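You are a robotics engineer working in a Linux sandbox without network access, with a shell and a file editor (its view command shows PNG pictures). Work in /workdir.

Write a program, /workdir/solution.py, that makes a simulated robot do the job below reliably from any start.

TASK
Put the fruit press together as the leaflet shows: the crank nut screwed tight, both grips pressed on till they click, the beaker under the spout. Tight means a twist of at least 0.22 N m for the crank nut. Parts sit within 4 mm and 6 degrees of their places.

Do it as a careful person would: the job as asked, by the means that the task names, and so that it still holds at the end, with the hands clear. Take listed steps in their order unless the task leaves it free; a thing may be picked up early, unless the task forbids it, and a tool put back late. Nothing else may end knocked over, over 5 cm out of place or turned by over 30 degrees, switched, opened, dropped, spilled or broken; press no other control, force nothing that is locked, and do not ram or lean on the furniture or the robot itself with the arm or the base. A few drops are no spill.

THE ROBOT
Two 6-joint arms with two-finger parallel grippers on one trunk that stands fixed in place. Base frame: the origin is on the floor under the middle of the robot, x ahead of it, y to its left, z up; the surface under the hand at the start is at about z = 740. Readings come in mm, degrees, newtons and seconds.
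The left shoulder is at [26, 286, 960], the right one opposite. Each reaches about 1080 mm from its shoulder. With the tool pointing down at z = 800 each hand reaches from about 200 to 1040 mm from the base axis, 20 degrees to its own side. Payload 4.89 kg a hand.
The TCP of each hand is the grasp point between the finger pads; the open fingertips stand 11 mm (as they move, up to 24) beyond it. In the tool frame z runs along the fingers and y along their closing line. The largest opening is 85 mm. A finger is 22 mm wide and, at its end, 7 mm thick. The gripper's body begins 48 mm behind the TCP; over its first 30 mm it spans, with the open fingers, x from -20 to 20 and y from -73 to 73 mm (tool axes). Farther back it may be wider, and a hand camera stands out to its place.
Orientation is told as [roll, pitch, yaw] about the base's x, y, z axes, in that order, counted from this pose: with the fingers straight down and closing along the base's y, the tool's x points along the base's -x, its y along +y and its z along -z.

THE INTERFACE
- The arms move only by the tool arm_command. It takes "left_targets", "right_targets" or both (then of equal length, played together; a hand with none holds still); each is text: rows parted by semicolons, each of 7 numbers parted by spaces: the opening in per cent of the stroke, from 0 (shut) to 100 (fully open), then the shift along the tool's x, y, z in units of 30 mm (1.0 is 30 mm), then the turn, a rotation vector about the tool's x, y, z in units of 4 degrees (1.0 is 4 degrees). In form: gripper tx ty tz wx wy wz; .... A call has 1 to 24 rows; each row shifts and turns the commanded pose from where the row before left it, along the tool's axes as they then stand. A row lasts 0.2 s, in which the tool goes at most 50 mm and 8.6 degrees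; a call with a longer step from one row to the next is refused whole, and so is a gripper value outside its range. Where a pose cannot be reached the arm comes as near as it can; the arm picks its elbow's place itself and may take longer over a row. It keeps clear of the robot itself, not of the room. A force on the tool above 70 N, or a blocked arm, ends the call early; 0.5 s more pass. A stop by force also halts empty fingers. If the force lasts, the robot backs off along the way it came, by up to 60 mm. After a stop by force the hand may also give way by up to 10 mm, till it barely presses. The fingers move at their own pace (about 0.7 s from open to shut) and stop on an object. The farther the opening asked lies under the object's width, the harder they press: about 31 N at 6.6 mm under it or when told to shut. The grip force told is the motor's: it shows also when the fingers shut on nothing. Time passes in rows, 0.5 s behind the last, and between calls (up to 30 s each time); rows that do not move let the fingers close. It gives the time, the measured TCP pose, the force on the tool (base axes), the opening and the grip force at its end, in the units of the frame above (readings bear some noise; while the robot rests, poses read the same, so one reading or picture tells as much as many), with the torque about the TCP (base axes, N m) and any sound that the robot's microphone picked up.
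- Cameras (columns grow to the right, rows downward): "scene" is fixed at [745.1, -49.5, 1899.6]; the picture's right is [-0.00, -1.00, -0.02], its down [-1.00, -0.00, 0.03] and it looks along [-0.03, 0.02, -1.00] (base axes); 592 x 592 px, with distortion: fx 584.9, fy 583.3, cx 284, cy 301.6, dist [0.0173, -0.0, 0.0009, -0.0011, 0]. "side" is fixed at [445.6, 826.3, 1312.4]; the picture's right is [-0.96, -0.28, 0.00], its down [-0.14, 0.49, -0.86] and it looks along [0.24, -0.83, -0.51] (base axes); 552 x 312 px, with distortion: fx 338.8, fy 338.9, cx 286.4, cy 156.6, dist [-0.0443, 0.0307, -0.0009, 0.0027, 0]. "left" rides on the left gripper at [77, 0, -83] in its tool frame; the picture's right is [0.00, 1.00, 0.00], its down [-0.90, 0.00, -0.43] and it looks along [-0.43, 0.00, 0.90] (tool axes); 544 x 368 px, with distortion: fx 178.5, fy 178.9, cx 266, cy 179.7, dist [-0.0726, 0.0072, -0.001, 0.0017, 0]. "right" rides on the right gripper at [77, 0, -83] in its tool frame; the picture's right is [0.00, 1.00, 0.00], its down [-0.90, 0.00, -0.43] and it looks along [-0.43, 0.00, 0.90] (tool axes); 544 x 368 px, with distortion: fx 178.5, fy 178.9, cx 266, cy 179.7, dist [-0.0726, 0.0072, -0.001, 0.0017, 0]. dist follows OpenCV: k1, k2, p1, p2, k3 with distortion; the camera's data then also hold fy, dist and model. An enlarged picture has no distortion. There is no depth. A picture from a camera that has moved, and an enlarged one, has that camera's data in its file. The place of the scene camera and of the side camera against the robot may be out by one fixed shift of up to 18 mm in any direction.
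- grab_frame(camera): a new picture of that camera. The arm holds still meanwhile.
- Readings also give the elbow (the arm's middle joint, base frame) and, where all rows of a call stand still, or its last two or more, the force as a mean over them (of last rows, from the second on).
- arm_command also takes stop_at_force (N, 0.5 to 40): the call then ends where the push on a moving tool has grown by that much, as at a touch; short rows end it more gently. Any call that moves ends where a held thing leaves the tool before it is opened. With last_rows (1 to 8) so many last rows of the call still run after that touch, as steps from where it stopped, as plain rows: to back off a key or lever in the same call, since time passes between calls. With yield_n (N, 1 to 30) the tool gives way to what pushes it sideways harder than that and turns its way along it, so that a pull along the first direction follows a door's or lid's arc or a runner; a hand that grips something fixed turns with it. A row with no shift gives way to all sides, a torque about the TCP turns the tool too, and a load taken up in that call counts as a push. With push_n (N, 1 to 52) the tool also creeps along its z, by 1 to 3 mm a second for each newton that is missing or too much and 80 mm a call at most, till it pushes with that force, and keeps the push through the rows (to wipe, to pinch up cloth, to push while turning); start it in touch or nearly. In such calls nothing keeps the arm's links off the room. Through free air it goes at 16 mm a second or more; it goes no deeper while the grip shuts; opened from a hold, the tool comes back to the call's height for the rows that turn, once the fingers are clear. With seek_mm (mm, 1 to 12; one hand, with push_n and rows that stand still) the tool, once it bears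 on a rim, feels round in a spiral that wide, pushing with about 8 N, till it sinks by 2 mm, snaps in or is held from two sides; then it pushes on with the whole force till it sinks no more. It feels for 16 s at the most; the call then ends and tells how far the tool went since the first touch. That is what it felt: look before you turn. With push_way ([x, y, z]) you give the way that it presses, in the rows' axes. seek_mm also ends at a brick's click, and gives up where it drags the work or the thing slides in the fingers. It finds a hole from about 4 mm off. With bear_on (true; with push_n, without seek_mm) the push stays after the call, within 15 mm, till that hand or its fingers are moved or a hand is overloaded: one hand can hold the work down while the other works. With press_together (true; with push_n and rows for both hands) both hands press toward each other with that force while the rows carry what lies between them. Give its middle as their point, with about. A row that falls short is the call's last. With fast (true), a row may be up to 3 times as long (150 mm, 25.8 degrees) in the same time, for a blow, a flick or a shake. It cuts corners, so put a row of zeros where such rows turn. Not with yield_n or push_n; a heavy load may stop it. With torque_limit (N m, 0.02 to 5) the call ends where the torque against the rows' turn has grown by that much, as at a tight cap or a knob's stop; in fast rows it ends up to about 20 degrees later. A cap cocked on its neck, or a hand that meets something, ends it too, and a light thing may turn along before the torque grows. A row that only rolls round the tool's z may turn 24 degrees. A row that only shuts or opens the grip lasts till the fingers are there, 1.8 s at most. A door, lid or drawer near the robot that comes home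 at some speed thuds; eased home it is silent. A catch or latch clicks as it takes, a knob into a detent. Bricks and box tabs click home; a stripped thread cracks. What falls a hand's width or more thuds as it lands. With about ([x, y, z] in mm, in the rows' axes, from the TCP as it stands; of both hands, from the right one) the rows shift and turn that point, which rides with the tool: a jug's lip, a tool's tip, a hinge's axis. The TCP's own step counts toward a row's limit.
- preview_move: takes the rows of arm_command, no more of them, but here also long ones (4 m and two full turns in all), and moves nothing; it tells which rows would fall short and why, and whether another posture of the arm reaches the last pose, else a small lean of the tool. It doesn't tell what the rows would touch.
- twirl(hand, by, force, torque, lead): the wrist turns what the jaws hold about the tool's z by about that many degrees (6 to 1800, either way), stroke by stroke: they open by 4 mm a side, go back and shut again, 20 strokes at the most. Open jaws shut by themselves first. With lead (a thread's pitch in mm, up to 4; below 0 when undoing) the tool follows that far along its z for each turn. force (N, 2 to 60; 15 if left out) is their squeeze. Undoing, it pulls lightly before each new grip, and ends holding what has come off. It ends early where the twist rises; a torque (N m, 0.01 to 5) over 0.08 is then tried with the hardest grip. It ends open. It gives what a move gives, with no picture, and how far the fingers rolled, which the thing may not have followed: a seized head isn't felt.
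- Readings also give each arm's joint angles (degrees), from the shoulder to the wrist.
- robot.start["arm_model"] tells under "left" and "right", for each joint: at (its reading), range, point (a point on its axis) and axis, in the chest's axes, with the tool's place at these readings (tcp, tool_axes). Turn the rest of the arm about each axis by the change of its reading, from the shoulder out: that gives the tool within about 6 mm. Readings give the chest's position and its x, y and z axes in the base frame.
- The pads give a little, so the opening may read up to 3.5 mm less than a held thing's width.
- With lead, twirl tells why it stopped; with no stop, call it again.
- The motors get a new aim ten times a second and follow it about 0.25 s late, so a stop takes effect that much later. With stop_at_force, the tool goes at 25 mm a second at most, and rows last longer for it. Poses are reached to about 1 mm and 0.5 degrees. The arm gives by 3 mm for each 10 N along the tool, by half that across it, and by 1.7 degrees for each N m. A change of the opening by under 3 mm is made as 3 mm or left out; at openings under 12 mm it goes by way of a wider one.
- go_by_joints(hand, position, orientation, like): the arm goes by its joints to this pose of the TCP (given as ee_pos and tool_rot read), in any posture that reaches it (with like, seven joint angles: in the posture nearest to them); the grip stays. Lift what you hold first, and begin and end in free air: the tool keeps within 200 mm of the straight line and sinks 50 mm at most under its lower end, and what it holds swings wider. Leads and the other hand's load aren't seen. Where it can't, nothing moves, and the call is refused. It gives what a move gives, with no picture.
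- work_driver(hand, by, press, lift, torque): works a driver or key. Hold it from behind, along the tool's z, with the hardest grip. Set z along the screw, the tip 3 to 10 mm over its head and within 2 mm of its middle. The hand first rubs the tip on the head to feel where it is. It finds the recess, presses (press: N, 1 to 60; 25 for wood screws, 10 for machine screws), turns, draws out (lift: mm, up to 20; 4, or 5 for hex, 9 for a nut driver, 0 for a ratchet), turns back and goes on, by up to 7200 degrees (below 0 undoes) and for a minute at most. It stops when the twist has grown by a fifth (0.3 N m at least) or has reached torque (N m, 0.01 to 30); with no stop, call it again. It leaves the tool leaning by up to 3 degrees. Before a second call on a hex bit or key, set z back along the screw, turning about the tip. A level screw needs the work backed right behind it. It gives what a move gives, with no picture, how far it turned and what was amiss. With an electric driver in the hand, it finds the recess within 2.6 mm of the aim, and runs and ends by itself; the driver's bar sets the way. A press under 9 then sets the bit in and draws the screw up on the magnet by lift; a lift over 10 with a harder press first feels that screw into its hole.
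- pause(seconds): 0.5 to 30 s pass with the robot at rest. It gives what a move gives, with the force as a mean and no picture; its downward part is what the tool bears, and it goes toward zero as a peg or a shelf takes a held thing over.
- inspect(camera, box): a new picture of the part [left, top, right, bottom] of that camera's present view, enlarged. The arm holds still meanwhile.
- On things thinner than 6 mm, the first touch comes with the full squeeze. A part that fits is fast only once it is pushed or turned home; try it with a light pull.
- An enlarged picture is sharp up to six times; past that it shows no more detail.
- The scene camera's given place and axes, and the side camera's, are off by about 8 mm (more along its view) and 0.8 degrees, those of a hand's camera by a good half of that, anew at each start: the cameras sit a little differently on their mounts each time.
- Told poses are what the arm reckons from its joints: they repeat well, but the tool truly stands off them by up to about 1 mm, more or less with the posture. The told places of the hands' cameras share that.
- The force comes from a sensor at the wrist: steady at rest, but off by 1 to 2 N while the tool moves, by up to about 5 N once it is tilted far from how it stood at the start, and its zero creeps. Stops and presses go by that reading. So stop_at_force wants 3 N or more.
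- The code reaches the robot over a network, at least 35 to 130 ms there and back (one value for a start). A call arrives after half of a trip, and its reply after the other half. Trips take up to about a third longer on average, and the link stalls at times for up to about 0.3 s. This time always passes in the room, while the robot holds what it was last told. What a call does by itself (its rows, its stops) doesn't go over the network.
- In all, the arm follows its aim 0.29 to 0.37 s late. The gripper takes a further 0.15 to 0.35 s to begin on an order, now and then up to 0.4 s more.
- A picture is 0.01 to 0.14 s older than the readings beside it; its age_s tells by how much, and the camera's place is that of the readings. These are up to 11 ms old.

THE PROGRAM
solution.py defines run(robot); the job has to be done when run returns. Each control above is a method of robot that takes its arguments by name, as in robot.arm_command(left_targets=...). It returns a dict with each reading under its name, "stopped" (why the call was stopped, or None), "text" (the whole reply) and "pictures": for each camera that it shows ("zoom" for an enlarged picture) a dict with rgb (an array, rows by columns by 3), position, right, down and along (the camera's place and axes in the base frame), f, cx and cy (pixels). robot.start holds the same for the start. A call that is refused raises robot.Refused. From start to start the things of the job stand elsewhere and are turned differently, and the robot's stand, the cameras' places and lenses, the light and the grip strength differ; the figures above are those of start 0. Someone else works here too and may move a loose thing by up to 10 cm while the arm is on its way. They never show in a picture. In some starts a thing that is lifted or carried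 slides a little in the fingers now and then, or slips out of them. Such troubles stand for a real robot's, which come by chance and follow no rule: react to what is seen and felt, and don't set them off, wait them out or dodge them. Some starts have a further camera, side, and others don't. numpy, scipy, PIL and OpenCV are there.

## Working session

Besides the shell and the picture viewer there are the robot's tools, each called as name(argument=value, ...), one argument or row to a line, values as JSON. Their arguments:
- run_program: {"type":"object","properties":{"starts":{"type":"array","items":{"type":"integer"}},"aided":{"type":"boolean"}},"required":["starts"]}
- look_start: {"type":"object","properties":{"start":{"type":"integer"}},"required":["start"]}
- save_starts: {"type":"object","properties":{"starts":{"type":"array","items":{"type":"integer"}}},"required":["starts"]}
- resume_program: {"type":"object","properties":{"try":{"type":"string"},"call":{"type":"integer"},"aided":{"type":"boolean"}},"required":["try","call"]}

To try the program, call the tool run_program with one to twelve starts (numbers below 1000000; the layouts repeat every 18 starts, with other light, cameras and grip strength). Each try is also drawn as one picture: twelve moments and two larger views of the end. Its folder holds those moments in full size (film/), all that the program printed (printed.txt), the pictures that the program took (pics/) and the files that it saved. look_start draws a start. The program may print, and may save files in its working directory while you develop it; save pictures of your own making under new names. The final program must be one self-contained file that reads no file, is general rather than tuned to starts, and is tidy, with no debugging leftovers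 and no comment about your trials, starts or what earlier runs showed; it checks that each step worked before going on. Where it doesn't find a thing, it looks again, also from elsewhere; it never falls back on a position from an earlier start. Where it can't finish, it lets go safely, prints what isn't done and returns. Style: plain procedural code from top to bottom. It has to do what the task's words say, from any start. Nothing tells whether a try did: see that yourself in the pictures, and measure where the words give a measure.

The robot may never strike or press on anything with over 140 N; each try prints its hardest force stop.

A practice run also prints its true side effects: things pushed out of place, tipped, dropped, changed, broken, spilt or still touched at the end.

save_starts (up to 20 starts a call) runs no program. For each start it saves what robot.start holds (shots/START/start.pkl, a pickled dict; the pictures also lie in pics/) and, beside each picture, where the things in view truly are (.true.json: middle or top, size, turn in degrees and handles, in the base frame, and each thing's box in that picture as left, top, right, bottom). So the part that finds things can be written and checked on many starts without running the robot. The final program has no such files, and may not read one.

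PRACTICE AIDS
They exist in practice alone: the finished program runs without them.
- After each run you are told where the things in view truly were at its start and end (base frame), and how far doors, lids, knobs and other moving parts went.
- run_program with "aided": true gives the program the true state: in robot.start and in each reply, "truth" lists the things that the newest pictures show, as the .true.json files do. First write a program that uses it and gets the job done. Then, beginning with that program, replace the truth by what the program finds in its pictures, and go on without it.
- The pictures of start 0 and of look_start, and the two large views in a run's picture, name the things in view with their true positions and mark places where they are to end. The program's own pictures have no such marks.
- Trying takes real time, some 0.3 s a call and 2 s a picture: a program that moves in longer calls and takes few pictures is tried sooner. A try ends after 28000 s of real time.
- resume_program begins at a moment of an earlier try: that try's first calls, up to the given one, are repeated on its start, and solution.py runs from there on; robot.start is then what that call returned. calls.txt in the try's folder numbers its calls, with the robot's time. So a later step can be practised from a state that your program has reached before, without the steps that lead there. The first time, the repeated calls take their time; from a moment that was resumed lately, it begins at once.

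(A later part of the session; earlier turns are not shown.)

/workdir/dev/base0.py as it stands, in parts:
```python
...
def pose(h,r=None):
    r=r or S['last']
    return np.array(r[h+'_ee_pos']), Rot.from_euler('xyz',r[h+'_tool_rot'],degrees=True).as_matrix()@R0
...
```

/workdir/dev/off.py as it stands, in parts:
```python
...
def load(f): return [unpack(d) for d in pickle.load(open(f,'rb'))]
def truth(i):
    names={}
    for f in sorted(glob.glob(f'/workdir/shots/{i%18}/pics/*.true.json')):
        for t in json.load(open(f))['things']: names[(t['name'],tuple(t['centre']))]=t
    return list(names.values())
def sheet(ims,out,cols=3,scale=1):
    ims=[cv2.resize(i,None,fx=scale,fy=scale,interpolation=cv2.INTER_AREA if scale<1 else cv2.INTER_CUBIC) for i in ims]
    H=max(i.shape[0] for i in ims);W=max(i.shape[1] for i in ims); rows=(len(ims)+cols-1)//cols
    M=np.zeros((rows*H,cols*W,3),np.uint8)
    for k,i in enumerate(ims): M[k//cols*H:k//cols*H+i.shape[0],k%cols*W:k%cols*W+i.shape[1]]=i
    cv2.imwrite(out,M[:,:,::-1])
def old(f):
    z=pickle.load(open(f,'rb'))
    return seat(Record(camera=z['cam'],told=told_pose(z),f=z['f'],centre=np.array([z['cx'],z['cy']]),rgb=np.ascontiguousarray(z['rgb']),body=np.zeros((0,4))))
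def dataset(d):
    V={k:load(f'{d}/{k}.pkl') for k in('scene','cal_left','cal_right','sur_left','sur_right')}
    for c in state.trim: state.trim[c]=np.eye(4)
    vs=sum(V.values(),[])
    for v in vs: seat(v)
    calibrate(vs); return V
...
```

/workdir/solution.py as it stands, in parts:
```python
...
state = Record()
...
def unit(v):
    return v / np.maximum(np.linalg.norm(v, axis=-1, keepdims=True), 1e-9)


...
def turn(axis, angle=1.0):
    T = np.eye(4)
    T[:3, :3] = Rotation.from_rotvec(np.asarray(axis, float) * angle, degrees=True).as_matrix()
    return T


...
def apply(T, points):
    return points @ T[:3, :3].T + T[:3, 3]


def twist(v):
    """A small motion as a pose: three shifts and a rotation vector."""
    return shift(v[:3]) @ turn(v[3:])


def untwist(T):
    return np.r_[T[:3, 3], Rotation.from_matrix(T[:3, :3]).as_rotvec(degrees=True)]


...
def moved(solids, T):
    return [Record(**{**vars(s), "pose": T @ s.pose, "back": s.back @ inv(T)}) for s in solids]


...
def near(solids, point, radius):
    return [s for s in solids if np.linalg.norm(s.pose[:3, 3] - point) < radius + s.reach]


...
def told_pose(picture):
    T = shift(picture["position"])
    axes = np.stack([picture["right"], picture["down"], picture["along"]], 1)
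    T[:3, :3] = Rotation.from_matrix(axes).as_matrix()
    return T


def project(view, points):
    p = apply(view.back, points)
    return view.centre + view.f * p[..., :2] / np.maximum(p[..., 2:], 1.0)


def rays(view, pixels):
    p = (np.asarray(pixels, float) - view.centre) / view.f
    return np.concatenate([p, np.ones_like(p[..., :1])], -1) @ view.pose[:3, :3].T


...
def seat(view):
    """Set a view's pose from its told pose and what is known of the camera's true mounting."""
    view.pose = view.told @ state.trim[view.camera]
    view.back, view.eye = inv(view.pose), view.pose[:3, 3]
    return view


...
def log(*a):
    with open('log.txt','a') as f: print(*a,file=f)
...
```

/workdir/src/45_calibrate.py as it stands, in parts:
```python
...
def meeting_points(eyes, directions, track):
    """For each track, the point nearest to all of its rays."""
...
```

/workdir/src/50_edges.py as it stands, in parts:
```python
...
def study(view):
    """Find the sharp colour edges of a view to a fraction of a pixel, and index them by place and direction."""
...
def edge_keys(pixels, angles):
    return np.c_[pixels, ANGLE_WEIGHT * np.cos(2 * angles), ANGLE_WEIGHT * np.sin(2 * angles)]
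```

run_program(
  starts=[0,1,2,3,4,5,6,7,8,9,10,11],
)

```text
start 0: the program ran to its end; ended at 118 s after 76 calls; force stops 0; side effects: none; picture: runs/006_start0/film.png
truly, at the start (base frame, mm): drain disc middle [845.0, -220.0, 762.0], turned -90.0 degrees; pressing plate middle [845.0, -370.0, 765.0], turned -90.0 degrees; packing block middle [695.0, -167.0, 770.0], turned -46.0 degrees; packing block middle [725.0, -300.0, 770.0], turned -90.0 degrees; thrust washer middle [635.0, -356.0, 757.0], turned -130.0 degrees; oak stave middle [633.0, 356.0, 807.0], turned -125.0 degrees; oak stave middle [664.0, 37.0, 763.0], turned 162.0 degrees; oak stave middle [648.0, 247.0, 757.0], turned -8.0 degrees; oak stave middle [735.0, 133.0, 757.0], turned 169.0 degrees; oak stave middle [793.0, 99.0, 767.0], turned 173.0 degrees; oak stave middle [710.0, 376.0, 757.0], turned 4.0 degrees; oak stave middle [682.0, 308.0, 807.0], turned -90.0 degrees; oak stave middle [632.0, 308.0, 807.0], turned -111.0 degrees; oak stave middle [891.0, 125.0, 757.0], turned -178.0 degrees; oak stave middle [870.0, 106.0, 766.0], turned -174.0 degrees; iron hoop middle [796.0, 266.0, 761.0], turned -83.0 degrees
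truly, at the end (base frame, mm): drain disc middle [845.0, -220.0, 762.0], turned -90.0 degrees; pressing plate middle [845.0, -370.0, 765.0], turned -90.0 degrees; packing block middle [695.0, -167.0, 770.0], turned -46.0 degrees; packing block middle [725.0, -300.0, 770.0], turned -90.0 degrees; thrust washer middle [635.0, -356.0, 757.0], turned -130.0 degrees; oak stave middle [633.0, 356.0, 807.0], turned -125.0 degrees; oak stave middle [664.0, 37.0, 763.0], turned 162.0 degrees; oak stave middle [648.0, 247.0, 757.0], turned -8.0 degrees; oak stave middle [735.0, 133.0, 757.0], turned 169.0 degrees; oak stave middle [793.0, 99.0, 767.0], turned 173.0 degrees; oak stave middle [710.0, 376.0, 757.0], turned 4.0 degrees; oak stave middle [682.0, 308.0, 807.0], turned -90.0 degrees; oak stave middle [632.0, 308.0, 807.0], turned -111.0 degrees; oak stave middle [891.0, 125.0, 757.0], turned -178.0 degrees; oak stave middle [870.0, 106.0, 766.0], turned -174.0 degrees; iron hoop middle [796.0, 266.0, 761.0], turned -83.0 degrees

start 1: the program ran to its end; ended at 111 s after 80 calls; force stops 0; side effects: none; picture: runs/006_start1/film.png
truly, at the start (base frame, mm): drain disc middle [745.0, -120.0, 762.0], turned -90.0 degrees; pressing plate middle [779.0, -285.0, 765.0], turned -16.0 degrees; packing block middle [638.0, -57.0, 770.0], turned 86.0 degrees; packing block middle [616.0, -138.0, 770.0], turned 137.0 degrees; thrust washer middle [585.0, -329.0, 757.0], turned 105.0 degrees; oak stave middle [567.0, 518.0, 753.0], turned -89.0 degrees; oak stave middle [506.0, 348.0, 779.0], turned -90.0 degrees; oak stave middle [609.0, 261.0, 807.0], turned -18.0 degrees; oak stave middle [595.0, 233.0, 807.0], turned -90.0 degrees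; oak stave middle [619.0, 328.0, 774.0], turned 102.0 degrees; oak stave middle [608.0, 436.0, 807.0], turned -141.0 degrees; oak stave middle [549.0, 355.0, 776.0], turned -12.0 degrees; oak stave middle [574.0, 306.0, 773.0], turned -78.0 degrees; oak stave middle [493.0, -2.0, 757.0], turned -137.0 degrees; oak stave middle [506.0, 46.0, 757.0], turned -134.0 degrees; iron hoop middle [725.0, 410.0, 761.0], turned -90.0 degrees
truly, at the end (base frame, mm): drain disc middle [745.0, -120.0, 762.0], turned -90.0 degrees; pressing plate middle [779.0, -285.0, 765.0], turned -16.0 degrees; packing block middle [638.0, -57.0, 770.0], turned 86.0 degrees; packing block middle [616.0, -138.0, 770.0], turned 137.0 degrees; thrust washer middle [585.0, -329.0, 757.0], turned 105.0 degrees; oak stave middle [567.0, 518.0, 753.0], turned -89.0 degrees; oak stave middle [506.0, 348.0, 779.0], turned -90.0 degrees; oak stave middle [609.0, 261.0, 807.0], turned -18.0 degrees; oak stave middle [595.0, 233.0, 807.0], turned -90.0 degrees; oak stave middle [619.0, 328.0, 774.0], turned 102.0 degrees; oak stave middle [608.0, 436.0, 807.0], turned -141.0 degrees; oak stave middle [549.0, 355.0, 776.0], turned -12.0 degrees; oak stave middle [574.0, 306.0, 773.0], turned -78.0 degrees; oak stave middle [493.0, -2.0, 757.0], turned -137.0 degrees; oak stave middle [506.0, 46.0, 757.0], turned -134.0 degrees; iron hoop middle [725.0, 410.0, 761.0], turned -90.0 degrees

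start 2: the program ran to its end; ended at 114 s after 82 calls; force stops 0; side effects: none; picture: runs/006_start2/film.png
truly, at the start (base frame, mm): drain disc middle [541.0, -149.0, 762.0], turned 90.0 degrees; pressing plate middle [569.0, -321.0, 765.0], turned -105.0 degrees; packing block middle [368.0, -123.0, 770.0], turned 166.0 degrees; packing block middle [375.0, -250.0, 770.0], turned -90.0 degrees; thrust washer middle [384.0, -386.0, 757.0], turned 72.0 degrees; oak stave middle [295.0, 449.0, 807.0], turned -152.0 degrees; oak stave middle [299.0, 237.0, 807.0], turned 71.0 degrees; oak stave middle [512.0, 263.0, 757.0], turned -89.0 degrees; oak stave middle [391.0, 173.0, 757.0], turned -140.0 degrees; oak stave middle [254.0, 104.0, 757.0], turned 32.0 degrees; oak stave middle [226.0, 446.0, 757.0], turned -35.0 degrees; oak stave middle [235.0, 138.0, 770.0], turned -43.0 degrees; oak stave middle [247.0, 52.0, 807.0], turned -130.0 degrees; oak stave middle [505.0, 215.0, 757.0], turned 73.0 degrees; oak stave middle [510.0, 171.0, 757.0], turned 87.0 degrees; iron hoop middle [475.0, 360.0, 761.0], turned -90.0 degrees
truly, at the end (base frame, mm): drain disc middle [541.0, -149.0, 762.0], turned 90.0 degrees; pressing plate middle [569.0, -321.0, 765.0], turned -105.0 degrees; packing block middle [368.0, -123.0, 770.0], turned 166.0 degrees; packing block middle [375.0, -250.0, 770.0], turned -90.0 degrees; thrust washer middle [384.0, -386.0, 757.0], turned 72.0 degrees; oak stave middle [295.0, 449.0, 807.0], turned -152.0 degrees; oak stave middle [299.0, 237.0, 807.0], turned 71.0 degrees; oak stave middle [512.0, 263.0, 757.0], turned -89.0 degrees; oak stave middle [391.0, 173.0, 757.0], turned -140.0 degrees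; oak stave middle [254.0, 104.0, 757.0], turned 32.0 degrees; oak stave middle [226.0, 446.0, 757.0], turned -35.0 degrees; oak stave middle [235.0, 138.0, 770.0], turned -43.0 degrees; oak stave middle [247.0, 52.0, 807.0], turned -130.0 degrees; oak stave middle [505.0, 215.0, 757.0], turned 73.0 degrees; oak stave middle [510.0, 171.0, 757.0], turned 87.0 degrees; iron hoop middle [475.0, 360.0, 761.0], turned -90.0 degrees

start 3: the program ran to its end; ended at 116 s after 80 calls; force stops 0; side effects: none; picture: runs/006_start3/film.png
truly, at the start (base frame, mm): drain disc middle [787.0, -193.0, 762.0], turned 6.0 degrees; pressing plate middle [795.0, -320.0, 765.0], turned -90.0 degrees; packing block middle [652.0, -131.0, 770.0], turned -31.0 degrees; packing block middle [676.0, -276.0, 770.0], turned 149.0 degrees; thrust washer middle [613.0, -404.0, 755.0], turned -163.0 degrees; oak stave middle [628.0, 454.0, 807.0], turned -32.0 degrees; oak stave middle [535.0, 215.0, 766.0], turned -50.0 degrees; oak stave middle [533.0, 345.0, 807.0], turned 61.0 degrees; oak stave middle [549.0, 144.0, 771.0], turned -97.0 degrees; oak stave middle [568.0, 78.0, 757.0], turned -177.0 degrees; oak stave middle [669.0, 383.0, 757.0], turned -178.0 degrees; oak stave middle [688.0, 240.0, 757.0], turned 142.0 degrees; oak stave middle [597.0, 322.0, 807.0], turned 43.0 degrees; oak stave middle [532.0, 114.0, 757.0], turned 5.0 degrees; oak stave middle [832.0, 239.0, 757.0], turned -168.0 degrees; iron hoop middle [775.0, 360.0, 761.0], turned -90.0 degrees
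truly, at the end (base frame, mm): drain disc middle [787.0, -193.0, 762.0], turned 6.0 degrees; pressing plate middle [795.0, -320.0, 765.0], turned -90.0 degrees; packing block middle [652.0, -131.0, 770.0], turned -31.0 degrees; packing block middle [676.0, -276.0, 770.0], turned 149.0 degrees; thrust washer middle [613.0, -404.0, 755.0], turned -163.0 degrees; oak stave middle [628.0, 454.0, 807.0], turned -32.0 degrees; oak stave middle [535.0, 215.0, 766.0], turned -50.0 degrees; oak stave middle [533.0, 345.0, 807.0], turned 61.0 degrees; oak stave middle [549.0, 144.0, 771.0], turned -97.0 degrees; oak stave middle [568.0, 78.0, 757.0], turned -177.0 degrees; oak stave middle [669.0, 383.0, 757.0], turned -178.0 degrees; oak stave middle [688.0, 240.0, 757.0], turned 142.0 degrees; oak stave middle [597.0, 322.0, 807.0], turned 43.0 degrees; oak stave middle [532.0, 114.0, 757.0], turned 5.0 degrees; oak stave middle [832.0, 239.0, 757.0], turned -168.0 degrees; iron hoop middle [775.0, 360.0, 761.0], turned -90.0 degrees

start 4: the program ran to its end; ended at 111 s after 78 calls; force stops 0; side effects: none; picture: runs/006_start4/film.png
truly, at the start (base frame, mm): drain disc middle [751.0, -88.0, 762.0], turned 7.0 degrees; pressing plate middle [814.0, -247.0, 765.0], turned 0.0 degrees; packing block middle [646.0, -12.0, 770.0], turned -5.0 degrees; packing block middle [571.0, -154.0, 770.0], turned -81.0 degrees; thrust washer middle [673.0, -303.0, 756.0], turned -99.0 degrees; oak stave middle [529.0, 527.0, 757.0], turned 168.0 degrees; oak stave middle [554.0, 458.0, 807.0], turned -90.0 degrees; oak stave middle [690.0, 333.0, 757.0], turned -179.0 degrees; oak stave middle [569.0, 273.0, 799.0], turned 176.0 degrees; oak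 stave middle [534.0, 217.0, 757.0], turned 48.0 degrees; oak stave middle [578.0, 433.0, 773.0], turned -52.0 degrees; oak stave middle [664.0, 452.0, 807.0], turned 11.0 degrees; oak stave middle [731.0, 291.0, 757.0], turned 11.0 degrees; oak stave middle [754.0, 362.0, 807.0], turned -167.0 degrees; oak stave middle [531.0, 371.0, 766.0], turned -87.0 degrees; iron hoop middle [775.0, 460.0, 761.0], turned -90.0 degrees
truly, at the end (base frame, mm): drain disc middle [751.0, -88.0, 762.0], turned 7.0 degrees; pressing plate middle [814.0, -247.0, 765.0], turned 0.0 degrees; packing block middle [646.0, -12.0, 770.0], turned -5.0 degrees; packing block middle [571.0, -154.0, 770.0], turned -81.0 degrees; thrust washer middle [673.0, -303.0, 756.0], turned -99.0 degrees; oak stave middle [529.0, 527.0, 757.0], turned 168.0 degrees; oak stave middle [554.0, 458.0, 807.0], turned -90.0 degrees; oak stave middle [690.0, 333.0, 757.0], turned -179.0 degrees; oak stave middle [569.0, 273.0, 799.0], turned 176.0 degrees; oak stave middle [534.0, 217.0, 757.0], turned 48.0 degrees; oak stave middle [578.0, 433.0, 773.0], turned -52.0 degrees; oak stave middle [664.0, 452.0, 807.0], turned 11.0 degrees; oak stave middle [731.0, 291.0, 757.0], turned 11.0 degrees; oak stave middle [754.0, 362.0, 807.0], turned -167.0 degrees; oak stave middle [531.0, 371.0, 766.0], turned -87.0 degrees; iron hoop middle [775.0, 460.0, 761.0], turned -90.0 degrees

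start 5: the program ran to its end; ended at 121 s after 82 calls; force stops 0; side effects: none; picture: runs/006_start5/film.png
truly, at the start (base frame, mm): drain disc middle [605.0, -127.0, 762.0], turned 9.0 degrees; pressing plate middle [545.0, -270.0, 765.0], turned -90.0 degrees; packing block middle [389.0, -64.0, 770.0], turned 1.0 degrees; packing block middle [416.0, -165.0, 770.0], turned -115.0 degrees; thrust washer middle [426.0, -355.0, 755.0], turned 31.0 degrees; oak stave middle [387.0, 518.0, 754.0], turned 99.0 degrees; oak stave middle [366.0, 299.0, 773.0], turned 91.0 degrees; oak stave middle [589.0, 267.0, 757.0], turned -179.0 degrees; oak stave middle [468.0, 213.0, 757.0], turned 125.0 degrees; oak stave middle [305.0, 30.0, 757.0], turned -148.0 degrees; oak stave middle [410.0, 439.0, 807.0], turned -106.0 degrees; oak stave middle [505.0, 280.0, 774.0], turned 65.0 degrees; oak stave middle [289.0, 187.0, 757.0], turned 59.0 degrees; oak stave middle [477.0, 261.0, 807.0], turned -131.0 degrees; oak stave middle [435.0, 255.0, 766.0], turned 140.0 degrees; iron hoop middle [525.0, 410.0, 761.0], turned -90.0 degrees
truly, at the end (base frame, mm): drain disc middle [605.0, -127.0, 762.0], turned 9.0 degrees; pressing plate middle [545.0, -270.0, 765.0], turned -90.0 degrees; packing block middle [389.0, -64.0, 770.0], turned 1.0 degrees; packing block middle [416.0, -165.0, 770.0], turned -115.0 degrees; thrust washer middle [426.0, -355.0, 755.0], turned 31.0 degrees; oak stave middle [387.0, 518.0, 754.0], turned 99.0 degrees; oak stave middle [366.0, 299.0, 773.0], turned 91.0 degrees; oak stave middle [589.0, 267.0, 757.0], turned -179.0 degrees; oak stave middle [468.0, 213.0, 757.0], turned 125.0 degrees; oak stave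 middle [305.0, 30.0, 757.0], turned -148.0 degrees; oak stave middle [410.0, 439.0, 807.0], turned -106.0 degrees; oak stave middle [505.0, 280.0, 774.0], turned 65.0 degrees; oak stave middle [289.0, 187.0, 757.0], turned 59.0 degrees; oak stave middle [477.0, 261.0, 807.0], turned -131.0 degrees; oak stave middle [435.0, 255.0, 766.0], turned 140.0 degrees; iron hoop middle [525.0, 410.0, 761.0], turned -90.0 degrees

start 6: the program ran to its end; ended at 107 s after 78 calls; force stops 0; side effects: none; picture: runs/006_start6/film.png
truly, at the start (base frame, mm): drain disc middle [851.0, -91.0, 762.0], turned -2.0 degrees; pressing plate middle [891.0, -276.0, 765.0], turned -154.0 degrees; packing block middle [716.0, -91.0, 770.0], turned -74.0 degrees; packing block middle [692.0, -228.0, 770.0], turned 47.0 degrees; thrust washer middle [598.0, -316.0, 757.0], turned 92.0 degrees; oak stave middle [703.0, 505.0, 757.0], turned 66.0 degrees; oak stave middle [596.0, 355.0, 772.0], turned 126.0 degrees; oak stave middle [567.0, 175.0, 754.0], turned -7.0 degrees; oak stave middle [623.0, 306.0, 772.0], turned -33.0 degrees; oak stave middle [669.0, 311.0, 807.0], turned 29.0 degrees; oak stave middle [563.0, 365.0, 752.0], turned 2.0 degrees; oak stave middle [703.0, 385.0, 807.0], turned 75.0 degrees; oak stave middle [720.0, 307.0, 757.0], turned -173.0 degrees; oak stave middle [717.0, 205.0, 807.0], turned -159.0 degrees; oak stave middle [805.0, 214.0, 757.0], turned -75.0 degrees; iron hoop middle [825.0, 410.0, 761.0], turned -90.0 degrees
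truly, at the end (base frame, mm): drain disc middle [851.0, -91.0, 762.0], turned -2.0 degrees; pressing plate middle [891.0, -276.0, 765.0], turned -154.0 degrees; packing block middle [716.0, -91.0, 770.0], turned -74.0 degrees; packing block middle [692.0, -228.0, 770.0], turned 47.0 degrees; thrust washer middle [598.0, -316.0, 757.0], turned 92.0 degrees; oak stave middle [703.0, 505.0, 757.0], turned 66.0 degrees; oak stave middle [596.0, 355.0, 772.0], turned 126.0 degrees; oak stave middle [567.0, 175.0, 754.0], turned -7.0 degrees; oak stave middle [623.0, 306.0, 772.0], turned -33.0 degrees; oak stave middle [669.0, 311.0, 807.0], turned 29.0 degrees; oak stave middle [563.0, 365.0, 752.0], turned 2.0 degrees; oak stave middle [703.0, 385.0, 807.0], turned 75.0 degrees; oak stave middle [720.0, 307.0, 757.0], turned -173.0 degrees; oak stave middle [717.0, 205.0, 807.0], turned -159.0 degrees; oak stave middle [805.0, 214.0, 757.0], turned -75.0 degrees; iron hoop middle [825.0, 410.0, 761.0], turned -90.0 degrees

start 7: the program ran to its end; ended at 108 s after 76 calls; force stops 0; side effects: none; picture: runs/006_start7/film.png
truly, at the start (base frame, mm): drain disc middle [854.0, -141.0, 762.0], turned 96.0 degrees; pressing plate middle [897.0, -298.0, 765.0], turned 157.0 degrees; packing block middle [725.0, -110.0, 770.0], turned -90.0 degrees; packing block middle [716.0, -208.0, 770.0], turned 178.0 degrees; thrust washer middle [703.0, -274.0, 757.0], turned -62.0 degrees; oak stave middle [632.0, 446.0, 807.0], turned -104.0 degrees; oak stave middle [721.0, 360.0, 757.0], turned -169.0 degrees; oak stave middle [853.0, 298.0, 757.0], turned -113.0 degrees; oak stave middle [608.0, 61.0, 757.0], turned 32.0 degrees; oak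 stave middle [659.0, 273.0, 807.0], turned -115.0 degrees; oak stave middle [576.0, 363.0, 757.0], turned -178.0 degrees; oak stave middle [761.0, 252.0, 757.0], turned -177.0 degrees; oak stave middle [720.0, 251.0, 807.0], turned 63.0 degrees; oak stave middle [638.0, 335.0, 807.0], turned 78.0 degrees; oak stave middle [687.0, -55.0, 757.0], turned 131.0 degrees; iron hoop middle [825.0, 410.0, 761.0], turned -90.0 degrees
truly, at the end (base frame, mm): drain disc middle [854.0, -141.0, 762.0], turned 96.0 degrees; pressing plate middle [897.0, -298.0, 765.0], turned 157.0 degrees; packing block middle [725.0, -110.0, 770.0], turned -90.0 degrees; packing block middle [716.0, -208.0, 770.0], turned 178.0 degrees; thrust washer middle [703.0, -274.0, 757.0], turned -62.0 degrees; oak stave middle [632.0, 446.0, 807.0], turned -104.0 degrees; oak stave middle [721.0, 360.0, 757.0], turned -169.0 degrees; oak stave middle [853.0, 298.0, 757.0], turned -113.0 degrees; oak stave middle [608.0, 61.0, 757.0], turned 32.0 degrees; oak stave middle [659.0, 273.0, 807.0], turned -115.0 degrees; oak stave middle [576.0, 363.0, 757.0], turned -178.0 degrees; oak stave middle [761.0, 252.0, 757.0], turned -177.0 degrees; oak stave middle [720.0, 251.0, 807.0], turned 63.0 degrees; oak stave middle [638.0, 335.0, 807.0], turned 78.0 degrees; oak stave middle [687.0, -55.0, 757.0], turned 131.0 degrees; iron hoop middle [825.0, 410.0, 761.0], turned -90.0 degrees

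start 8: the program ran to its end; ended at 110 s after 78 calls; force stops 0; side effects: none; picture: runs/006_start8/film.png
truly, at the start (base frame, mm): drain disc middle [829.0, -92.0, 762.0], turned 90.0 degrees; pressing plate middle [852.0, -249.0, 765.0], turned -28.0 degrees; packing block middle [681.0, -30.0, 770.0], turned 20.0 degrees; packing block middle [672.0, -129.0, 770.0], turned 67.0 degrees; thrust washer middle [682.0, -308.0, 754.0], turned 152.0 degrees; oak stave middle [596.0, 493.0, 757.0], turned 172.0 degrees; oak stave middle [545.0, 151.0, 757.0], turned 7.0 degrees; oak stave middle [588.0, 211.0, 760.0], turned 175.0 degrees; oak stave middle [668.0, 287.0, 757.0], turned 179.0 degrees; oak stave middle [669.0, 376.0, 807.0], turned -101.0 degrees; oak stave middle [534.0, 572.0, 753.0], turned -65.0 degrees; oak stave middle [602.0, 333.0, 807.0], turned -147.0 degrees; oak stave middle [739.0, 252.0, 757.0], turned 84.0 degrees; oak stave middle [613.0, 393.0, 807.0], turned 80.0 degrees; oak stave middle [741.0, 278.0, 763.0], turned -97.0 degrees; iron hoop middle [775.0, 460.0, 761.0], turned -90.0 degrees
truly, at the end (base frame, mm): drain disc middle [829.0, -92.0, 762.0], turned 90.0 degrees; pressing plate middle [852.0, -249.0, 765.0], turned -28.0 degrees; packing block middle [681.0, -30.0, 770.0], turned 20.0 degrees; packing block middle [672.0, -129.0, 770.0], turned 67.0 degrees; thrust washer middle [682.0, -308.0, 754.0], turned 152.0 degrees; oak stave middle [596.0, 493.0, 757.0], turned 172.0 degrees; oak stave middle [545.0, 151.0, 757.0], turned 7.0 degrees; oak stave middle [588.0, 211.0, 760.0], turned 175.0 degrees; oak stave middle [668.0, 287.0, 757.0], turned 179.0 degrees; oak stave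 middle [669.0, 376.0, 807.0], turned -101.0 degrees; oak stave middle [534.0, 572.0, 753.0], turned -65.0 degrees; oak stave middle [602.0, 333.0, 807.0], turned -147.0 degrees; oak stave middle [739.0, 252.0, 757.0], turned 84.0 degrees; oak stave middle [613.0, 393.0, 807.0], turned 80.0 degrees; oak stave middle [741.0, 278.0, 763.0], turned -97.0 degrees; iron hoop middle [775.0, 460.0, 761.0], turned -90.0 degrees

start 9: the program ran to its end; ended at 115 s after 81 calls; force stops 0; side effects: none; picture: runs/006_start9/film.png
truly, at the start (base frame, mm): drain disc middle [495.0, -170.0, 762.0], turned -90.0 degrees; pressing plate middle [583.0, -329.0, 764.0], turned -94.0 degrees; packing block middle [375.0, -160.0, 770.0], turned -90.0 degrees; packing block middle [356.0, -264.0, 770.0], turned -52.0 degrees; thrust washer middle [375.0, -340.0, 757.0], turned -90.0 degrees; oak stave middle [212.0, 433.0, 751.0], turned 180.0 degrees; oak stave middle [348.0, 345.0, 806.0], turned -76.0 degrees; oak stave middle [350.0, 158.0, 769.0], turned 165.0 degrees; oak stave middle [245.0, 122.0, 765.0], turned -71.0 degrees; oak stave middle [387.0, -107.0, 757.0], turned 88.0 degrees; oak stave middle [519.0, 537.0, 745.0], turned -23.0 degrees; oak stave middle [326.0, 358.0, 807.0], turned -90.0 degrees; oak stave middle [227.0, 269.0, 764.0], turned 100.0 degrees; oak stave middle [399.0, 143.0, 797.0], turned 38.0 degrees; oak stave middle [260.0, 77.0, 757.0], turned 168.0 degrees; iron hoop middle [475.0, 360.0, 761.0], turned -90.0 degrees
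truly, at the end (base frame, mm): drain disc middle [495.0, -170.0, 762.0], turned -90.0 degrees; pressing plate middle [583.0, -329.0, 764.0], turned -94.0 degrees; packing block middle [375.0, -160.0, 770.0], turned -90.0 degrees; packing block middle [356.0, -264.0, 770.0], turned -52.0 degrees; thrust washer middle [375.0, -340.0, 757.0], turned -90.0 degrees; oak stave middle [212.0, 433.0, 751.0], turned 180.0 degrees; oak stave middle [348.0, 345.0, 806.0], turned -76.0 degrees; oak stave middle [350.0, 158.0, 769.0], turned 165.0 degrees; oak stave middle [245.0, 122.0, 765.0], turned -71.0 degrees; oak stave middle [387.0, -107.0, 757.0], turned 88.0 degrees; oak stave middle [519.0, 537.0, 745.0], turned -23.0 degrees; oak stave middle [326.0, 358.0, 807.0], turned -90.0 degrees; oak stave middle [227.0, 269.0, 764.0], turned 100.0 degrees; oak stave middle [399.0, 143.0, 797.0], turned 38.0 degrees; oak stave middle [260.0, 77.0, 757.0], turned 168.0 degrees; iron hoop middle [475.0, 360.0, 761.0], turned -90.0 degrees

start 10: the program ran to its end; ended at 108 s after 82 calls; force stops 0; side effects: none; picture: runs/006_start10/film.png
truly, at the start (base frame, mm): drain disc middle [645.0, -153.0, 762.0], turned 117.0 degrees; pressing plate middle [638.0, -297.0, 765.0], turned -2.0 degrees; packing block middle [458.0, -87.0, 770.0], turned -106.0 degrees; packing block middle [475.0, -200.0, 770.0], turned -90.0 degrees; thrust washer middle [475.0, -290.0, 757.0], turned -90.0 degrees; oak stave middle [389.0, 520.0, 752.0], turned 90.0 degrees; oak stave middle [361.0, 147.0, 757.0], turned -49.0 degrees; oak stave middle [331.0, 252.0, 765.0], turned 57.0 degrees; oak stave middle [536.0, 202.0, 757.0], turned -89.0 degrees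; oak stave middle [356.0, -63.0, 757.0], turned -120.0 degrees; oak stave middle [464.0, 450.0, 807.0], turned -121.0 degrees; oak stave middle [429.0, 246.0, 772.0], turned -103.0 degrees; oak stave middle [511.0, 263.0, 807.0], turned 45.0 degrees; oak stave middle [565.0, 279.0, 757.0], turned -32.0 degrees; oak stave middle [489.0, 297.0, 757.0], turned 141.0 degrees; iron hoop middle [575.0, 410.0, 761.0], turned -90.0 degrees
truly, at the end (base frame, mm): drain disc middle [645.0, -153.0, 762.0], turned 117.0 degrees; pressing plate middle [638.0, -297.0, 765.0], turned -2.0 degrees; packing block middle [458.0, -87.0, 770.0], turned -106.0 degrees; packing block middle [475.0, -200.0, 770.0], turned -90.0 degrees; thrust washer middle [475.0, -290.0, 757.0], turned -90.0 degrees; oak stave middle [389.0, 520.0, 752.0], turned 90.0 degrees; oak stave middle [361.0, 147.0, 757.0], turned -49.0 degrees; oak stave middle [331.0, 252.0, 765.0], turned 57.0 degrees; oak stave middle [536.0, 202.0, 757.0], turned -89.0 degrees; oak stave middle [356.0, -63.0, 757.0], turned -120.0 degrees; oak stave middle [464.0, 450.0, 807.0], turned -121.0 degrees; oak stave middle [429.0, 246.0, 772.0], turned -103.0 degrees; oak stave middle [511.0, 263.0, 807.0], turned 45.0 degrees; oak stave middle [565.0, 279.0, 757.0], turned -32.0 degrees; oak stave middle [489.0, 297.0, 757.0], turned 141.0 degrees; iron hoop middle [575.0, 410.0, 761.0], turned -90.0 degrees

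start 11: the program ran to its end; ended at 114 s after 82 calls; force stops 0; side effects: none; picture: runs/006_start11/film.png
truly, at the start (base frame, mm): drain disc middle [571.0, -123.0, 762.0], turned 98.0 degrees; pressing plate middle [580.0, -297.0, 765.0], turned -70.0 degrees; packing block middle [403.0, -117.0, 770.0], turned 161.0 degrees; packing block middle [438.0, -238.0, 770.0], turned 113.0 degrees; thrust washer middle [317.0, -311.0, 757.0], turned 142.0 degrees; oak stave middle [351.0, 486.0, 757.0], turned 179.0 degrees; oak stave middle [365.0, 381.0, 768.0], turned -90.0 degrees; oak stave middle [308.0, 346.0, 807.0], turned -90.0 degrees; oak stave middle [356.0, 265.0, 771.0], turned -165.0 degrees; oak stave middle [283.0, 158.0, 757.0], turned 65.0 degrees; oak stave middle [367.0, 428.0, 773.0], turned -90.0 degrees; oak stave middle [322.0, 312.0, 773.0], turned -29.0 degrees; oak stave middle [349.0, 214.0, 757.0], turned -160.0 degrees; oak stave middle [461.0, 253.0, 757.0], turned -57.0 degrees; oak stave middle [407.0, -48.0, 757.0], turned 107.0 degrees; iron hoop middle [525.0, 410.0, 761.0], turned -90.0 degrees
truly, at the end (base frame, mm): drain disc middle [571.0, -123.0, 762.0], turned 98.0 degrees; pressing plate middle [580.0, -297.0, 765.0], turned -70.0 degrees; packing block middle [403.0, -117.0, 770.0], turned 161.0 degrees; packing block middle [438.0, -238.0, 770.0], turned 113.0 degrees; thrust washer middle [317.0, -311.0, 757.0], turned 142.0 degrees; oak stave middle [351.0, 486.0, 757.0], turned 179.0 degrees; oak stave middle [365.0, 381.0, 768.0], turned -90.0 degrees; oak stave middle [308.0, 346.0, 807.0], turned -90.0 degrees; oak stave middle [356.0, 265.0, 771.0], turned -165.0 degrees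; oak stave middle [283.0, 158.0, 757.0], turned 65.0 degrees; oak stave middle [367.0, 428.0, 773.0], turned -90.0 degrees; oak stave middle [322.0, 312.0, 773.0], turned -29.0 degrees; oak stave middle [349.0, 214.0, 757.0], turned -160.0 degrees; oak stave middle [461.0, 253.0, 757.0], turned -57.0 degrees; oak stave middle [407.0, -48.0, 757.0], turned 107.0 degrees; iron hoop middle [525.0, 410.0, 761.0], turned -90.0 degrees
```

```bash
cd /workdir; grep -h -E "^(start|end)" runs/006*/log.txt | paste - - | cut -c1-100;  grep -h mount runs/006_start[0-2]/log.txt
```

```text
start 1798748975.7776785	end 1798749126.2869365 150.50925827026367
start 1798749002.5481126	end 1798749156.522336 153.974223613739
start 1798748946.245449	end 1798749095.3589475 149.11349868774414
start 1798748947.5530632	end 1798749102.623434 155.07037115097046
start 1798748973.4076328	end 1798749133.718916 160.31128358840942
start 1798748947.925435	end 1798749104.5709808 156.64554595947266
start 1798748975.7462726	end 1798749129.3844094 153.63813734054565
start 1798749004.5758617	end 1798749167.1325665 162.55670475959778
start 1798749002.4319265	end 1798749148.914484 146.4825577735901
start 1798749002.9591982	end 1798749154.9069097 151.9477117061615
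start 1798748972.0051854	end 1798749122.4286907 150.42350554466248
start 1798748948.8863583	end 1798749108.69005 159.80369186401367
mount [ 7.670e+01  5.000e-02 -8.355e+01 -2.007e+01 -2.003e+01  8.844e+01] [0.5  0.27 0.29 0.05 0.1  0.05]
mount [ 76.82  -0.41 -83.41 -20.05 -19.93  88.43] [0.29 0.27 0.23 0.11 0.05 0.04]
mount [ 7.653e+01 -6.000e-02 -8.358e+01 -2.005e+01 -1.997e+01  8.844e+01] [0.41 0.23 0.26 0.06 0.05 0.04]
mount [ 7.716e+01 -3.000e-02 -8.330e+01 -2.003e+01 -1.998e+01  8.845e+01] [0.46 0.22 0.32 0.06 0.07 0.05]
mount [ 77.23   0.23 -83.62 -19.97 -20.04  88.38] [0.29 0.38 0.27 0.06 0.04 0.04]
mount [ 75.95  -0.13 -82.1  -19.98 -20.02  88.42] [0.36 0.46 0.27 0.07 0.06 0.06]
```

```bash
cd /workdir
cat > src/55_fit.py <<'EOF'

# ---------------------------------------------------------------- fitting shapes to edges
# A shape's outline is a table with one row for each short piece of edge:
# point, direction, the normals of its two faces, and 1 if it shows only as a silhouette.

def edge_rows(a, b, face_a, face_b, pitch, smooth=0):
    a, b = np.asarray(a, float), np.asarray(b, float)
    count = max(1, int(round(np.linalg.norm(b - a) / pitch)))
    points = a + (b - a) * ((np.arange(count) + 0.5) / count)[:, None]
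    return np.c_[points, np.tile(np.r_[unit(b - a), face_a, face_b, smooth], (count, 1))]


def prism(corners, low, high, pitch=5.0, sides=True):
    """Outline of an upright prism on an anticlockwise polygon; without sides, of its top alone."""
    corners = np.c_[corners, np.zeros(len(corners))]
    normals = unit(np.cross(np.roll(corners, -1, 0) - corners, Z))
    rows = []
    for a, b, before, normal in zip(corners, np.roll(corners, -1, 0), np.roll(normals, 1, 0), normals):
        rows.append(edge_rows(a + high * Z, b + high * Z, Z, normal, pitch))
        if sides:
            rows += [edge_rows(a + low * Z, b + low * Z, -Z, normal, pitch), edge_rows(a + low * Z, a + high * Z, before, normal, pitch)]
    return np.vstack(rows)


def rectangle(x, y):
    return np.array([[x, y], [-x, y], [-x, -y], [x, -y]], float)


def ring(radius, z, face_a=(0, 1), face_b=(0, 1), pitch=4.0):
    """Outline of a circle whose faces have these normals (outward, upward)."""
    angles = np.linspace(0, 2 * np.pi, int(np.clip(2 * np.pi * radius / pitch, 10, 72)), endpoint=False)
    out = np.c_[np.cos(angles), np.sin(angles), 0 * angles]
    return np.c_[out * radius + z * Z, np.cross(Z, out), out * face_a[0] + face_a[1] * Z, out * face_b[0] + face_b[1] * Z, 0 * angles]


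def lathe(profile, pitch=4.0, facets=36):
    """Outline of a turned shape, from its profile of (radius, height) corners, bottom to top."""
    profile = np.array(profile, float)
    along = np.diff(profile, axis=0)
    normals = unit(along[:, ::-1] * [1, -1])
    rows = [ring(r, z, before, after, pitch) for (r, z), before, after in zip(profile[1:], normals, normals[1:]) if before @ after < 0.9]
    for (r0, z0), (r1, z1), (outward, upward) in zip(profile, profile[1:], normals):
        if z1 - z0 > 3:
            faces = [apply(turn(Z, sign * 180 / facets), np.array([outward, 0, upward])) for sign in (-1, 1)]
            flank = edge_rows([r0, 0, z0], [r1, 0, z1], *faces, pitch, 1)
            rows += [placed_outline(turn(Z, k * 360 / facets), flank) for k in range(facets)]
    return np.vstack(rows)


def placed_outline(T, outline):
    turned = outline[:, :12].reshape(-1, 4, 3) @ T[:3, :3].T
    turned[:, 0] += T[:3, 3]
    return np.c_[turned.reshape(-1, 12), outline[:, 12]]


def facing(outline, eye):
    sight = unit(eye - outline[:, :3])
    a, b = (outline[:, 6:9] * sight).sum(1) > 0, (outline[:, 9:12] * sight).sum(1) > 0
    return np.where(outline[:, 12] > 0, a ^ b, a | b) & (np.abs((outline[:, 3:6] * sight).sum(1)) < 0.97)


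def hidden(points, eye, solids):
    """Which points lie behind one of the solids, seen from the eye."""
    sight = unit(eye - points)
    blocked = np.zeros(len(points), bool)
    for s in solids:
        offset = s.pose[:3, 3] - points
        nearest = (offset * sight).sum(1)
        spare = s.reach**2 - (offset**2).sum(1) + nearest**2
        which = np.flatnonzero((spare > 0) & (nearest > -s.reach) & ~blocked)
        if len(which):
            p, d = apply(s.back, points[which]), sight[which] @ s.pose[:3, :3] + 1e-9
            ends = np.stack([(-s.half + 0.6 - p) / d, (s.half - 0.6 - p) / d])
            enter, leave = np.maximum(ends.min(0).max(1), 1.0), ends.max(0).min(1)
            through = leave > enter
            if s.bore is not None and through.any():
                stops = p[:, None, :2] + d[:, None, :2] * np.linspace(enter, leave, 9, axis=1)[:, :, None]
                radii = np.linalg.norm(stops, axis=2)
                through &= (radii.min(1) < s.half[0] - 0.6) & (radii.max(1) > s.bore + 0.6)
            blocked[which] = through
    return blocked


def cells(view, pixels):
    """Row and column of the pixels, and which of them show the scene."""
    height, breadth = view.masked.shape
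    column, row = np.rint(np.clip(pixels[..., 0], 0, breadth - 1)).astype(int), np.rint(np.clip(pixels[..., 1], 0, height - 1)).astype(int)
    return row, column, (row > 2) & (row < height - 3) & (column > 2) & (column < breadth - 3) & ~view.masked[row, column]


def drawn(view, points, directions):
    """Where pieces of edge appear in a view, and the angles of their normals there."""
    pixels = project(view, points)
    ahead = project(view, points + directions) - pixels
    return pixels, np.arctan2(ahead[..., 0], -ahead[..., 1]) % np.pi


def pixel_size(view, point):
    return np.linalg.norm(point - view.eye) / view.f


def showing(views, point, spare=0.0):
    """The views in which a point appears."""
    fits = [v for v in views if np.all(np.abs(project(v, point) - np.array(v.rgb.shape[1::-1]) / 2)
                                       < np.array(v.rgb.shape[1::-1]) / 2 + spare / pixel_size(v, point))]
    return [study(v) for v in fits]


def visible(shape, T, views, solids):
    """For each view, the rows of the shape's outline that it should show."""
    outline, own = placed_outline(T, shape.outline), moved(shape.solids, T)
    solids, result = near(solids, T[:3, 3], 260), []
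    for view in views:
        rows = np.flatnonzero(facing(outline, view.eye))
        rows = rows[cells(view, project(view, outline[rows, :3]))[2]]
        result.append(rows[~hidden(outline[rows, :3], view.eye, own + solids)])
    return result


def misfits(view, outline, reach):
    """For pieces of edge: normals in the picture, and pixel offsets to the nearest like edge (inf if none)."""
    pixels, angles = drawn(view, outline[:, :3], outline[:, 3:6])
    _, index = view.tree.query(edge_keys(pixels, angles), distance_upper_bound=reach + 2.2)
    normals, index = np.c_[np.cos(angles), np.sin(angles)], np.minimum(index, len(view.edges) - 1)
    offset = view.edges[index] - pixels
    alike = (np.abs((view.normals[index] * normals).sum(1)) > 0.93) & (np.linalg.norm(offset, axis=1) < reach + 1.5)
    return normals, np.where(alike, (offset * normals).sum(1), np.inf)


def refine(shape, T, views, solids=(), reaches=(4, 3, 2, 1.5, 1, 1, 0.7), stiffness=(0.02,) * 6):
    """Shift and turn a shape until its outline lies on the edges of all views. Stiffness holds its own axes back."""
    views = showing(views, T[:3, 3], shape.reach)
    for step, reach in enumerate(reaches):
        if step % 3 == 0:
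            seen = visible(shape, T, views, solids)
        normal, pull = np.diag(np.array(stiffness, float)), np.zeros(6)
        for view, rows in zip(views, seen):
            if len(rows) == 0:
                continue
            outline, size = placed_outline(T, shape.outline[rows]), pixel_size(view, T[:3, 3])
            normals, offset = misfits(view, outline, max(1.5 * reach / size, 1.5))
            found = np.isfinite(offset)
            p, normals, offset = apply(view.back, outline[found, :3]), normals[found], offset[found]
            gradient = np.c_[normals, -(normals * p[:, :2]).sum(1) / p[:, 2]] * view.f / p[:, 2:] @ view.back[:3, :3] @ T[:3, :3]
            J = np.c_[gradient, np.radians(np.cross(shape.outline[rows[found], :3], gradient))]
            weight = 1 / (1 + (offset / max(0.6 * reach / size, 0.6)) ** 2) ** 2
            normal += J.T @ (J * weight[:, None])
            pull += J.T @ (offset * weight)
        T = T @ twist(np.linalg.solve(normal, pull))
    return T


def support(shape, T, views, solids=()):
    """The share of the shape's visible outline that lies on edges, and the share of it that is visible."""
    views = showing(views, T[:3, 3], shape.reach)
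    hits, count, possible = 0.0, 0, []
    for view, rows, free in zip(views, visible(shape, T, views, solids), visible(shape, T, views, ())):
        if len(rows):
            offset = misfits(view, placed_outline(T, shape.outline[rows]), 2.5)[1]
            hits += np.exp(-0.5 * (offset / max(0.9, 0.6 / pixel_size(view, T[:3, 3]))) ** 2).sum()
        count += len(rows)
        possible.append(len(free))
    return hits / (count + 8), count / max(1, sum(possible))


def shape_of(outline, solids):
    return Record(outline=outline, solids=solids, reach=np.linalg.norm(outline[:, :3], axis=1).max())

EOF
cat >> dev/off.py <<'EOF'
def overlay(v,items,scale=2,solids=(),crop=None):
    im=cv2.resize(v.rgb,None,fx=scale,fy=scale,interpolation=cv2.INTER_CUBIC); study(v)
    for sh,T,*rest in items:
        rows=visible(sh,T,[v],solids)[0]; o=placed_outline(T,sh.outline[rows])
        if not len(rows): continue
        off=misfits(v,o,2.5)[1]
        for p,e in zip(project(v,o[:,:3]),off):
            cv2.circle(im,tuple(np.rint((p*scale+scale/2-.5)*16).astype(int)),16,(0,255,255) if abs(e)<1.2 else (255,0,255),-1,cv2.LINE_AA,4)
        if rest: cv2.putText(im,str(rest[0]),tuple((project(v,T[:3,3])*scale).astype(int)),0,.5,(255,255,255),1,cv2.LINE_AA)
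    if crop is not None:
        P,r=crop; c=project(v,np.array(P,float))*scale; r=r/pixel_size(v,np.array(P,float))*scale
        im=cv2.warpAffine(im,np.array([[200/r,0,200-c[0]*200/r],[0,200/r,200-c[1]*200/r]]),(400,400))
    return im
def tri(*obs):
    eyes=np.array([v.eye for v,u in obs]); d=np.array([rays(v,u) for v,u in obs]); p=meeting_points(eyes,d,np.zeros(len(obs),int))[0]
    return p, np.round([np.linalg.norm(np.cross(p-e,unit(x))) for e,x in zip(eyes,d)],1)
def onplane(v,u,p0,n):
    d=rays(v,u); return v.eye+d*((np.array(p0)-v.eye)@n)/(d@np.array(n))
def fitdims(make,x0,views,its=(4,3,2,1.5,1,1,1),names=None):
    x=np.array(x0,float)
    for reach in its:
        sh,T=make(x); seen=visible(sh,T,[study(v) for v in views],()); o0=placed_outline(T,sh.outline); Js=[]
        os_=[]
        for k in range(len(x)):
            s2,T2=make(x+1e-4*np.eye(len(x))[k]); os_.append(placed_outline(T2,s2.outline))
        N=np.eye(len(x))*.05; b=np.zeros(len(x))
        for v,rows in zip(views,seen):
            if not len(rows): continue
            size=pixel_size(v,T[:3,3]); n,off=misfits(v,o0[rows],max(1.5*reach/size,1.5)); f=np.isfinite(off); rows=rows[f]; n=n[f]; off=off[f]
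            J=np.stack([((project(v,o[rows,:3])-project(v,o0[rows,:3]))*n).sum(1)/1e-4 if len(o)==len(o0) else 0*off for o in os_],1)
            w=1/(1+(off/max(.6*reach/size,.6))**2)**2; N+=J.T@(J*w[:,None]); b+=J.T@(off*w)
        x+=np.linalg.solve(N,b)
    return x
EOF
cat > dev/m1.py <<'EOF'
exec(open('/workdir/dev/off.py').read())
V=dataset('runs/006_start0'); print([untwist(state.trim[c]) for c in('left','right','scene')],state.debug[1:])
O={n:old(f'runs/003_start0/{n}.pkl') for n in 'base0 base1 base2 base3 base4 base5 beaker st0 st1 st2 hoop crank washer disc plate grip0 block'.split()}
z=pickle.load(open('runs/002_start0/pics/008_zoom.json','rb')) if 0 else None
def zj(n):
    z=json.load(open(f'runs/002_start0/pics/{n:03d}_zoom.json')); return seat(Record(camera='scene',told=told_pose(z),f=z['f'],centre=np.array([z['cx'],z['cy']]),rgb=cv2.imread(f'runs/002_start0/pics/{n:03d}_zoom.png')[:,:,::-1].copy(),body=np.zeros((0,4))))
O['zb'],O['zr'],O['zl']=zj(8),zj(9),zj(10)
EOF
cat > dev/m2.py <<'EOF'
exec(open('/workdir/dev/m1.py').read())
zb,b2,b3,b4,b5=O['zb'],O['base2'],O['base3'],O['base4'],O['base5']
tip,e=tri((zb,(289,214)),(O['base0'],(288,316)),(O['base1'],(256,337)),(b4,(282,322))); print('tip',tip,e)
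c=tip*[1,1,0]
ax=lambda v,u:onplane(v,u,c,X)-c
print('spindle',[ax(b5,u) for u in[(258,45),(310,45),(284,265)]],[ax(b4,u) for u in[(260,305),(305,305),(270,322),(296,322)]])
print('rim',[ax(b2,u) for u in[(138,163),(415,163)]])
print('spout',tri((zb,(298,480)),(b3,(276,224)),(O['base0'],(123,91)))[0]-c)
print('ring',tri((zb,(302,449)),(b3,(270,130)))[0]-c)
print('socket',[tri((zb,a),(b2,b))[0]-c for a,b in[((338,388),(241,131)),((258,388),(311,131))]])
print('rack',[tri((O['zl'],a),(O['st0'],b)) for a,b in[((158,478),(301,28)),((225,478),(192,28))]])
print('crank',[tri((O['zr'],a),(O['crank'],b)) for a,b in[((176,474),(289,212)),((92,473),(480,210)),((258,474),(95,209))]])
print('disc',tri((O['zr'],(137,131)),(O['disc'],(263,203))),'plate',tri((O['zr'],(378,130)),(O['plate'],(265,220))),'washer',tri((O['zr'],(347,464)),(O['washer'],(284,166))))
EOF
python3 dev/m2.py
```

```text
[array([ 0.23,  4.37,  2.48, -0.59, -0.38,  0.36]), array([-0.16,  1.63, -5.87,  0.08,  0.31, -0.31]), array([ -2.21,   2.35, -18.13,   0.16,   0.8 ,   0.1 ])] (array([[0.35, 0.31, 0.27, 0.05, 0.05, 0.03],
       [0.42, 0.41, 0.28, 0.06, 0.06, 0.04],
       [1.48, 2.26, 0.66, 0.11, 0.07, 0.03]]), np.float64(0.4301635402096923), 698)
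tip [800.81 -19.64 965.3 ] [0.4 0.4 0.2 0.2]
spindle [array([  0.  ,  -6.71, 817.06]), array([  0.  ,   7.2 , 817.22]), array([  0.  ,  -0.26, 878.13])] [array([  0.  ,  -6.42, 960.86]), array([  0.  ,   6.75, 960.92]), array([  0.  ,  -3.51, 965.44]), array([  0.  ,   4.04, 965.48])]
rim [array([  0.  , -94.79, 818.65]), array([  0.  ,  95.43, 820.58])]
spout [-118.45   -0.62  812.47]
ring [-105.83   -1.05  760.81]
socket [array([-73.96, -18.89, 836.88]), array([-73.97,  18.61, 837.33])]
rack [(array([621.02, 331.47, 760.23]), array([0.7, 0.7])), (array([620.78, 286.43, 760.38]), array([1., 1.]))]
crank [(array([ 630.2 , -244.48,  778.7 ]), array([0.1, 0.1])), (array([ 630.93, -192.21,  777.23]), array([0.5, 0.5])), (array([ 630.06, -296.25,  778.01]), array([0.3, 0.3]))]
disc (array([ 845.38, -219.96,  772.87]), array([0.2, 0.2])) plate (array([ 845.22, -369.82,  778.95]), array([0.3, 0.3])) washer (array([ 634.88, -355.55,  763.33]), array([0.2, 0.2]))
```

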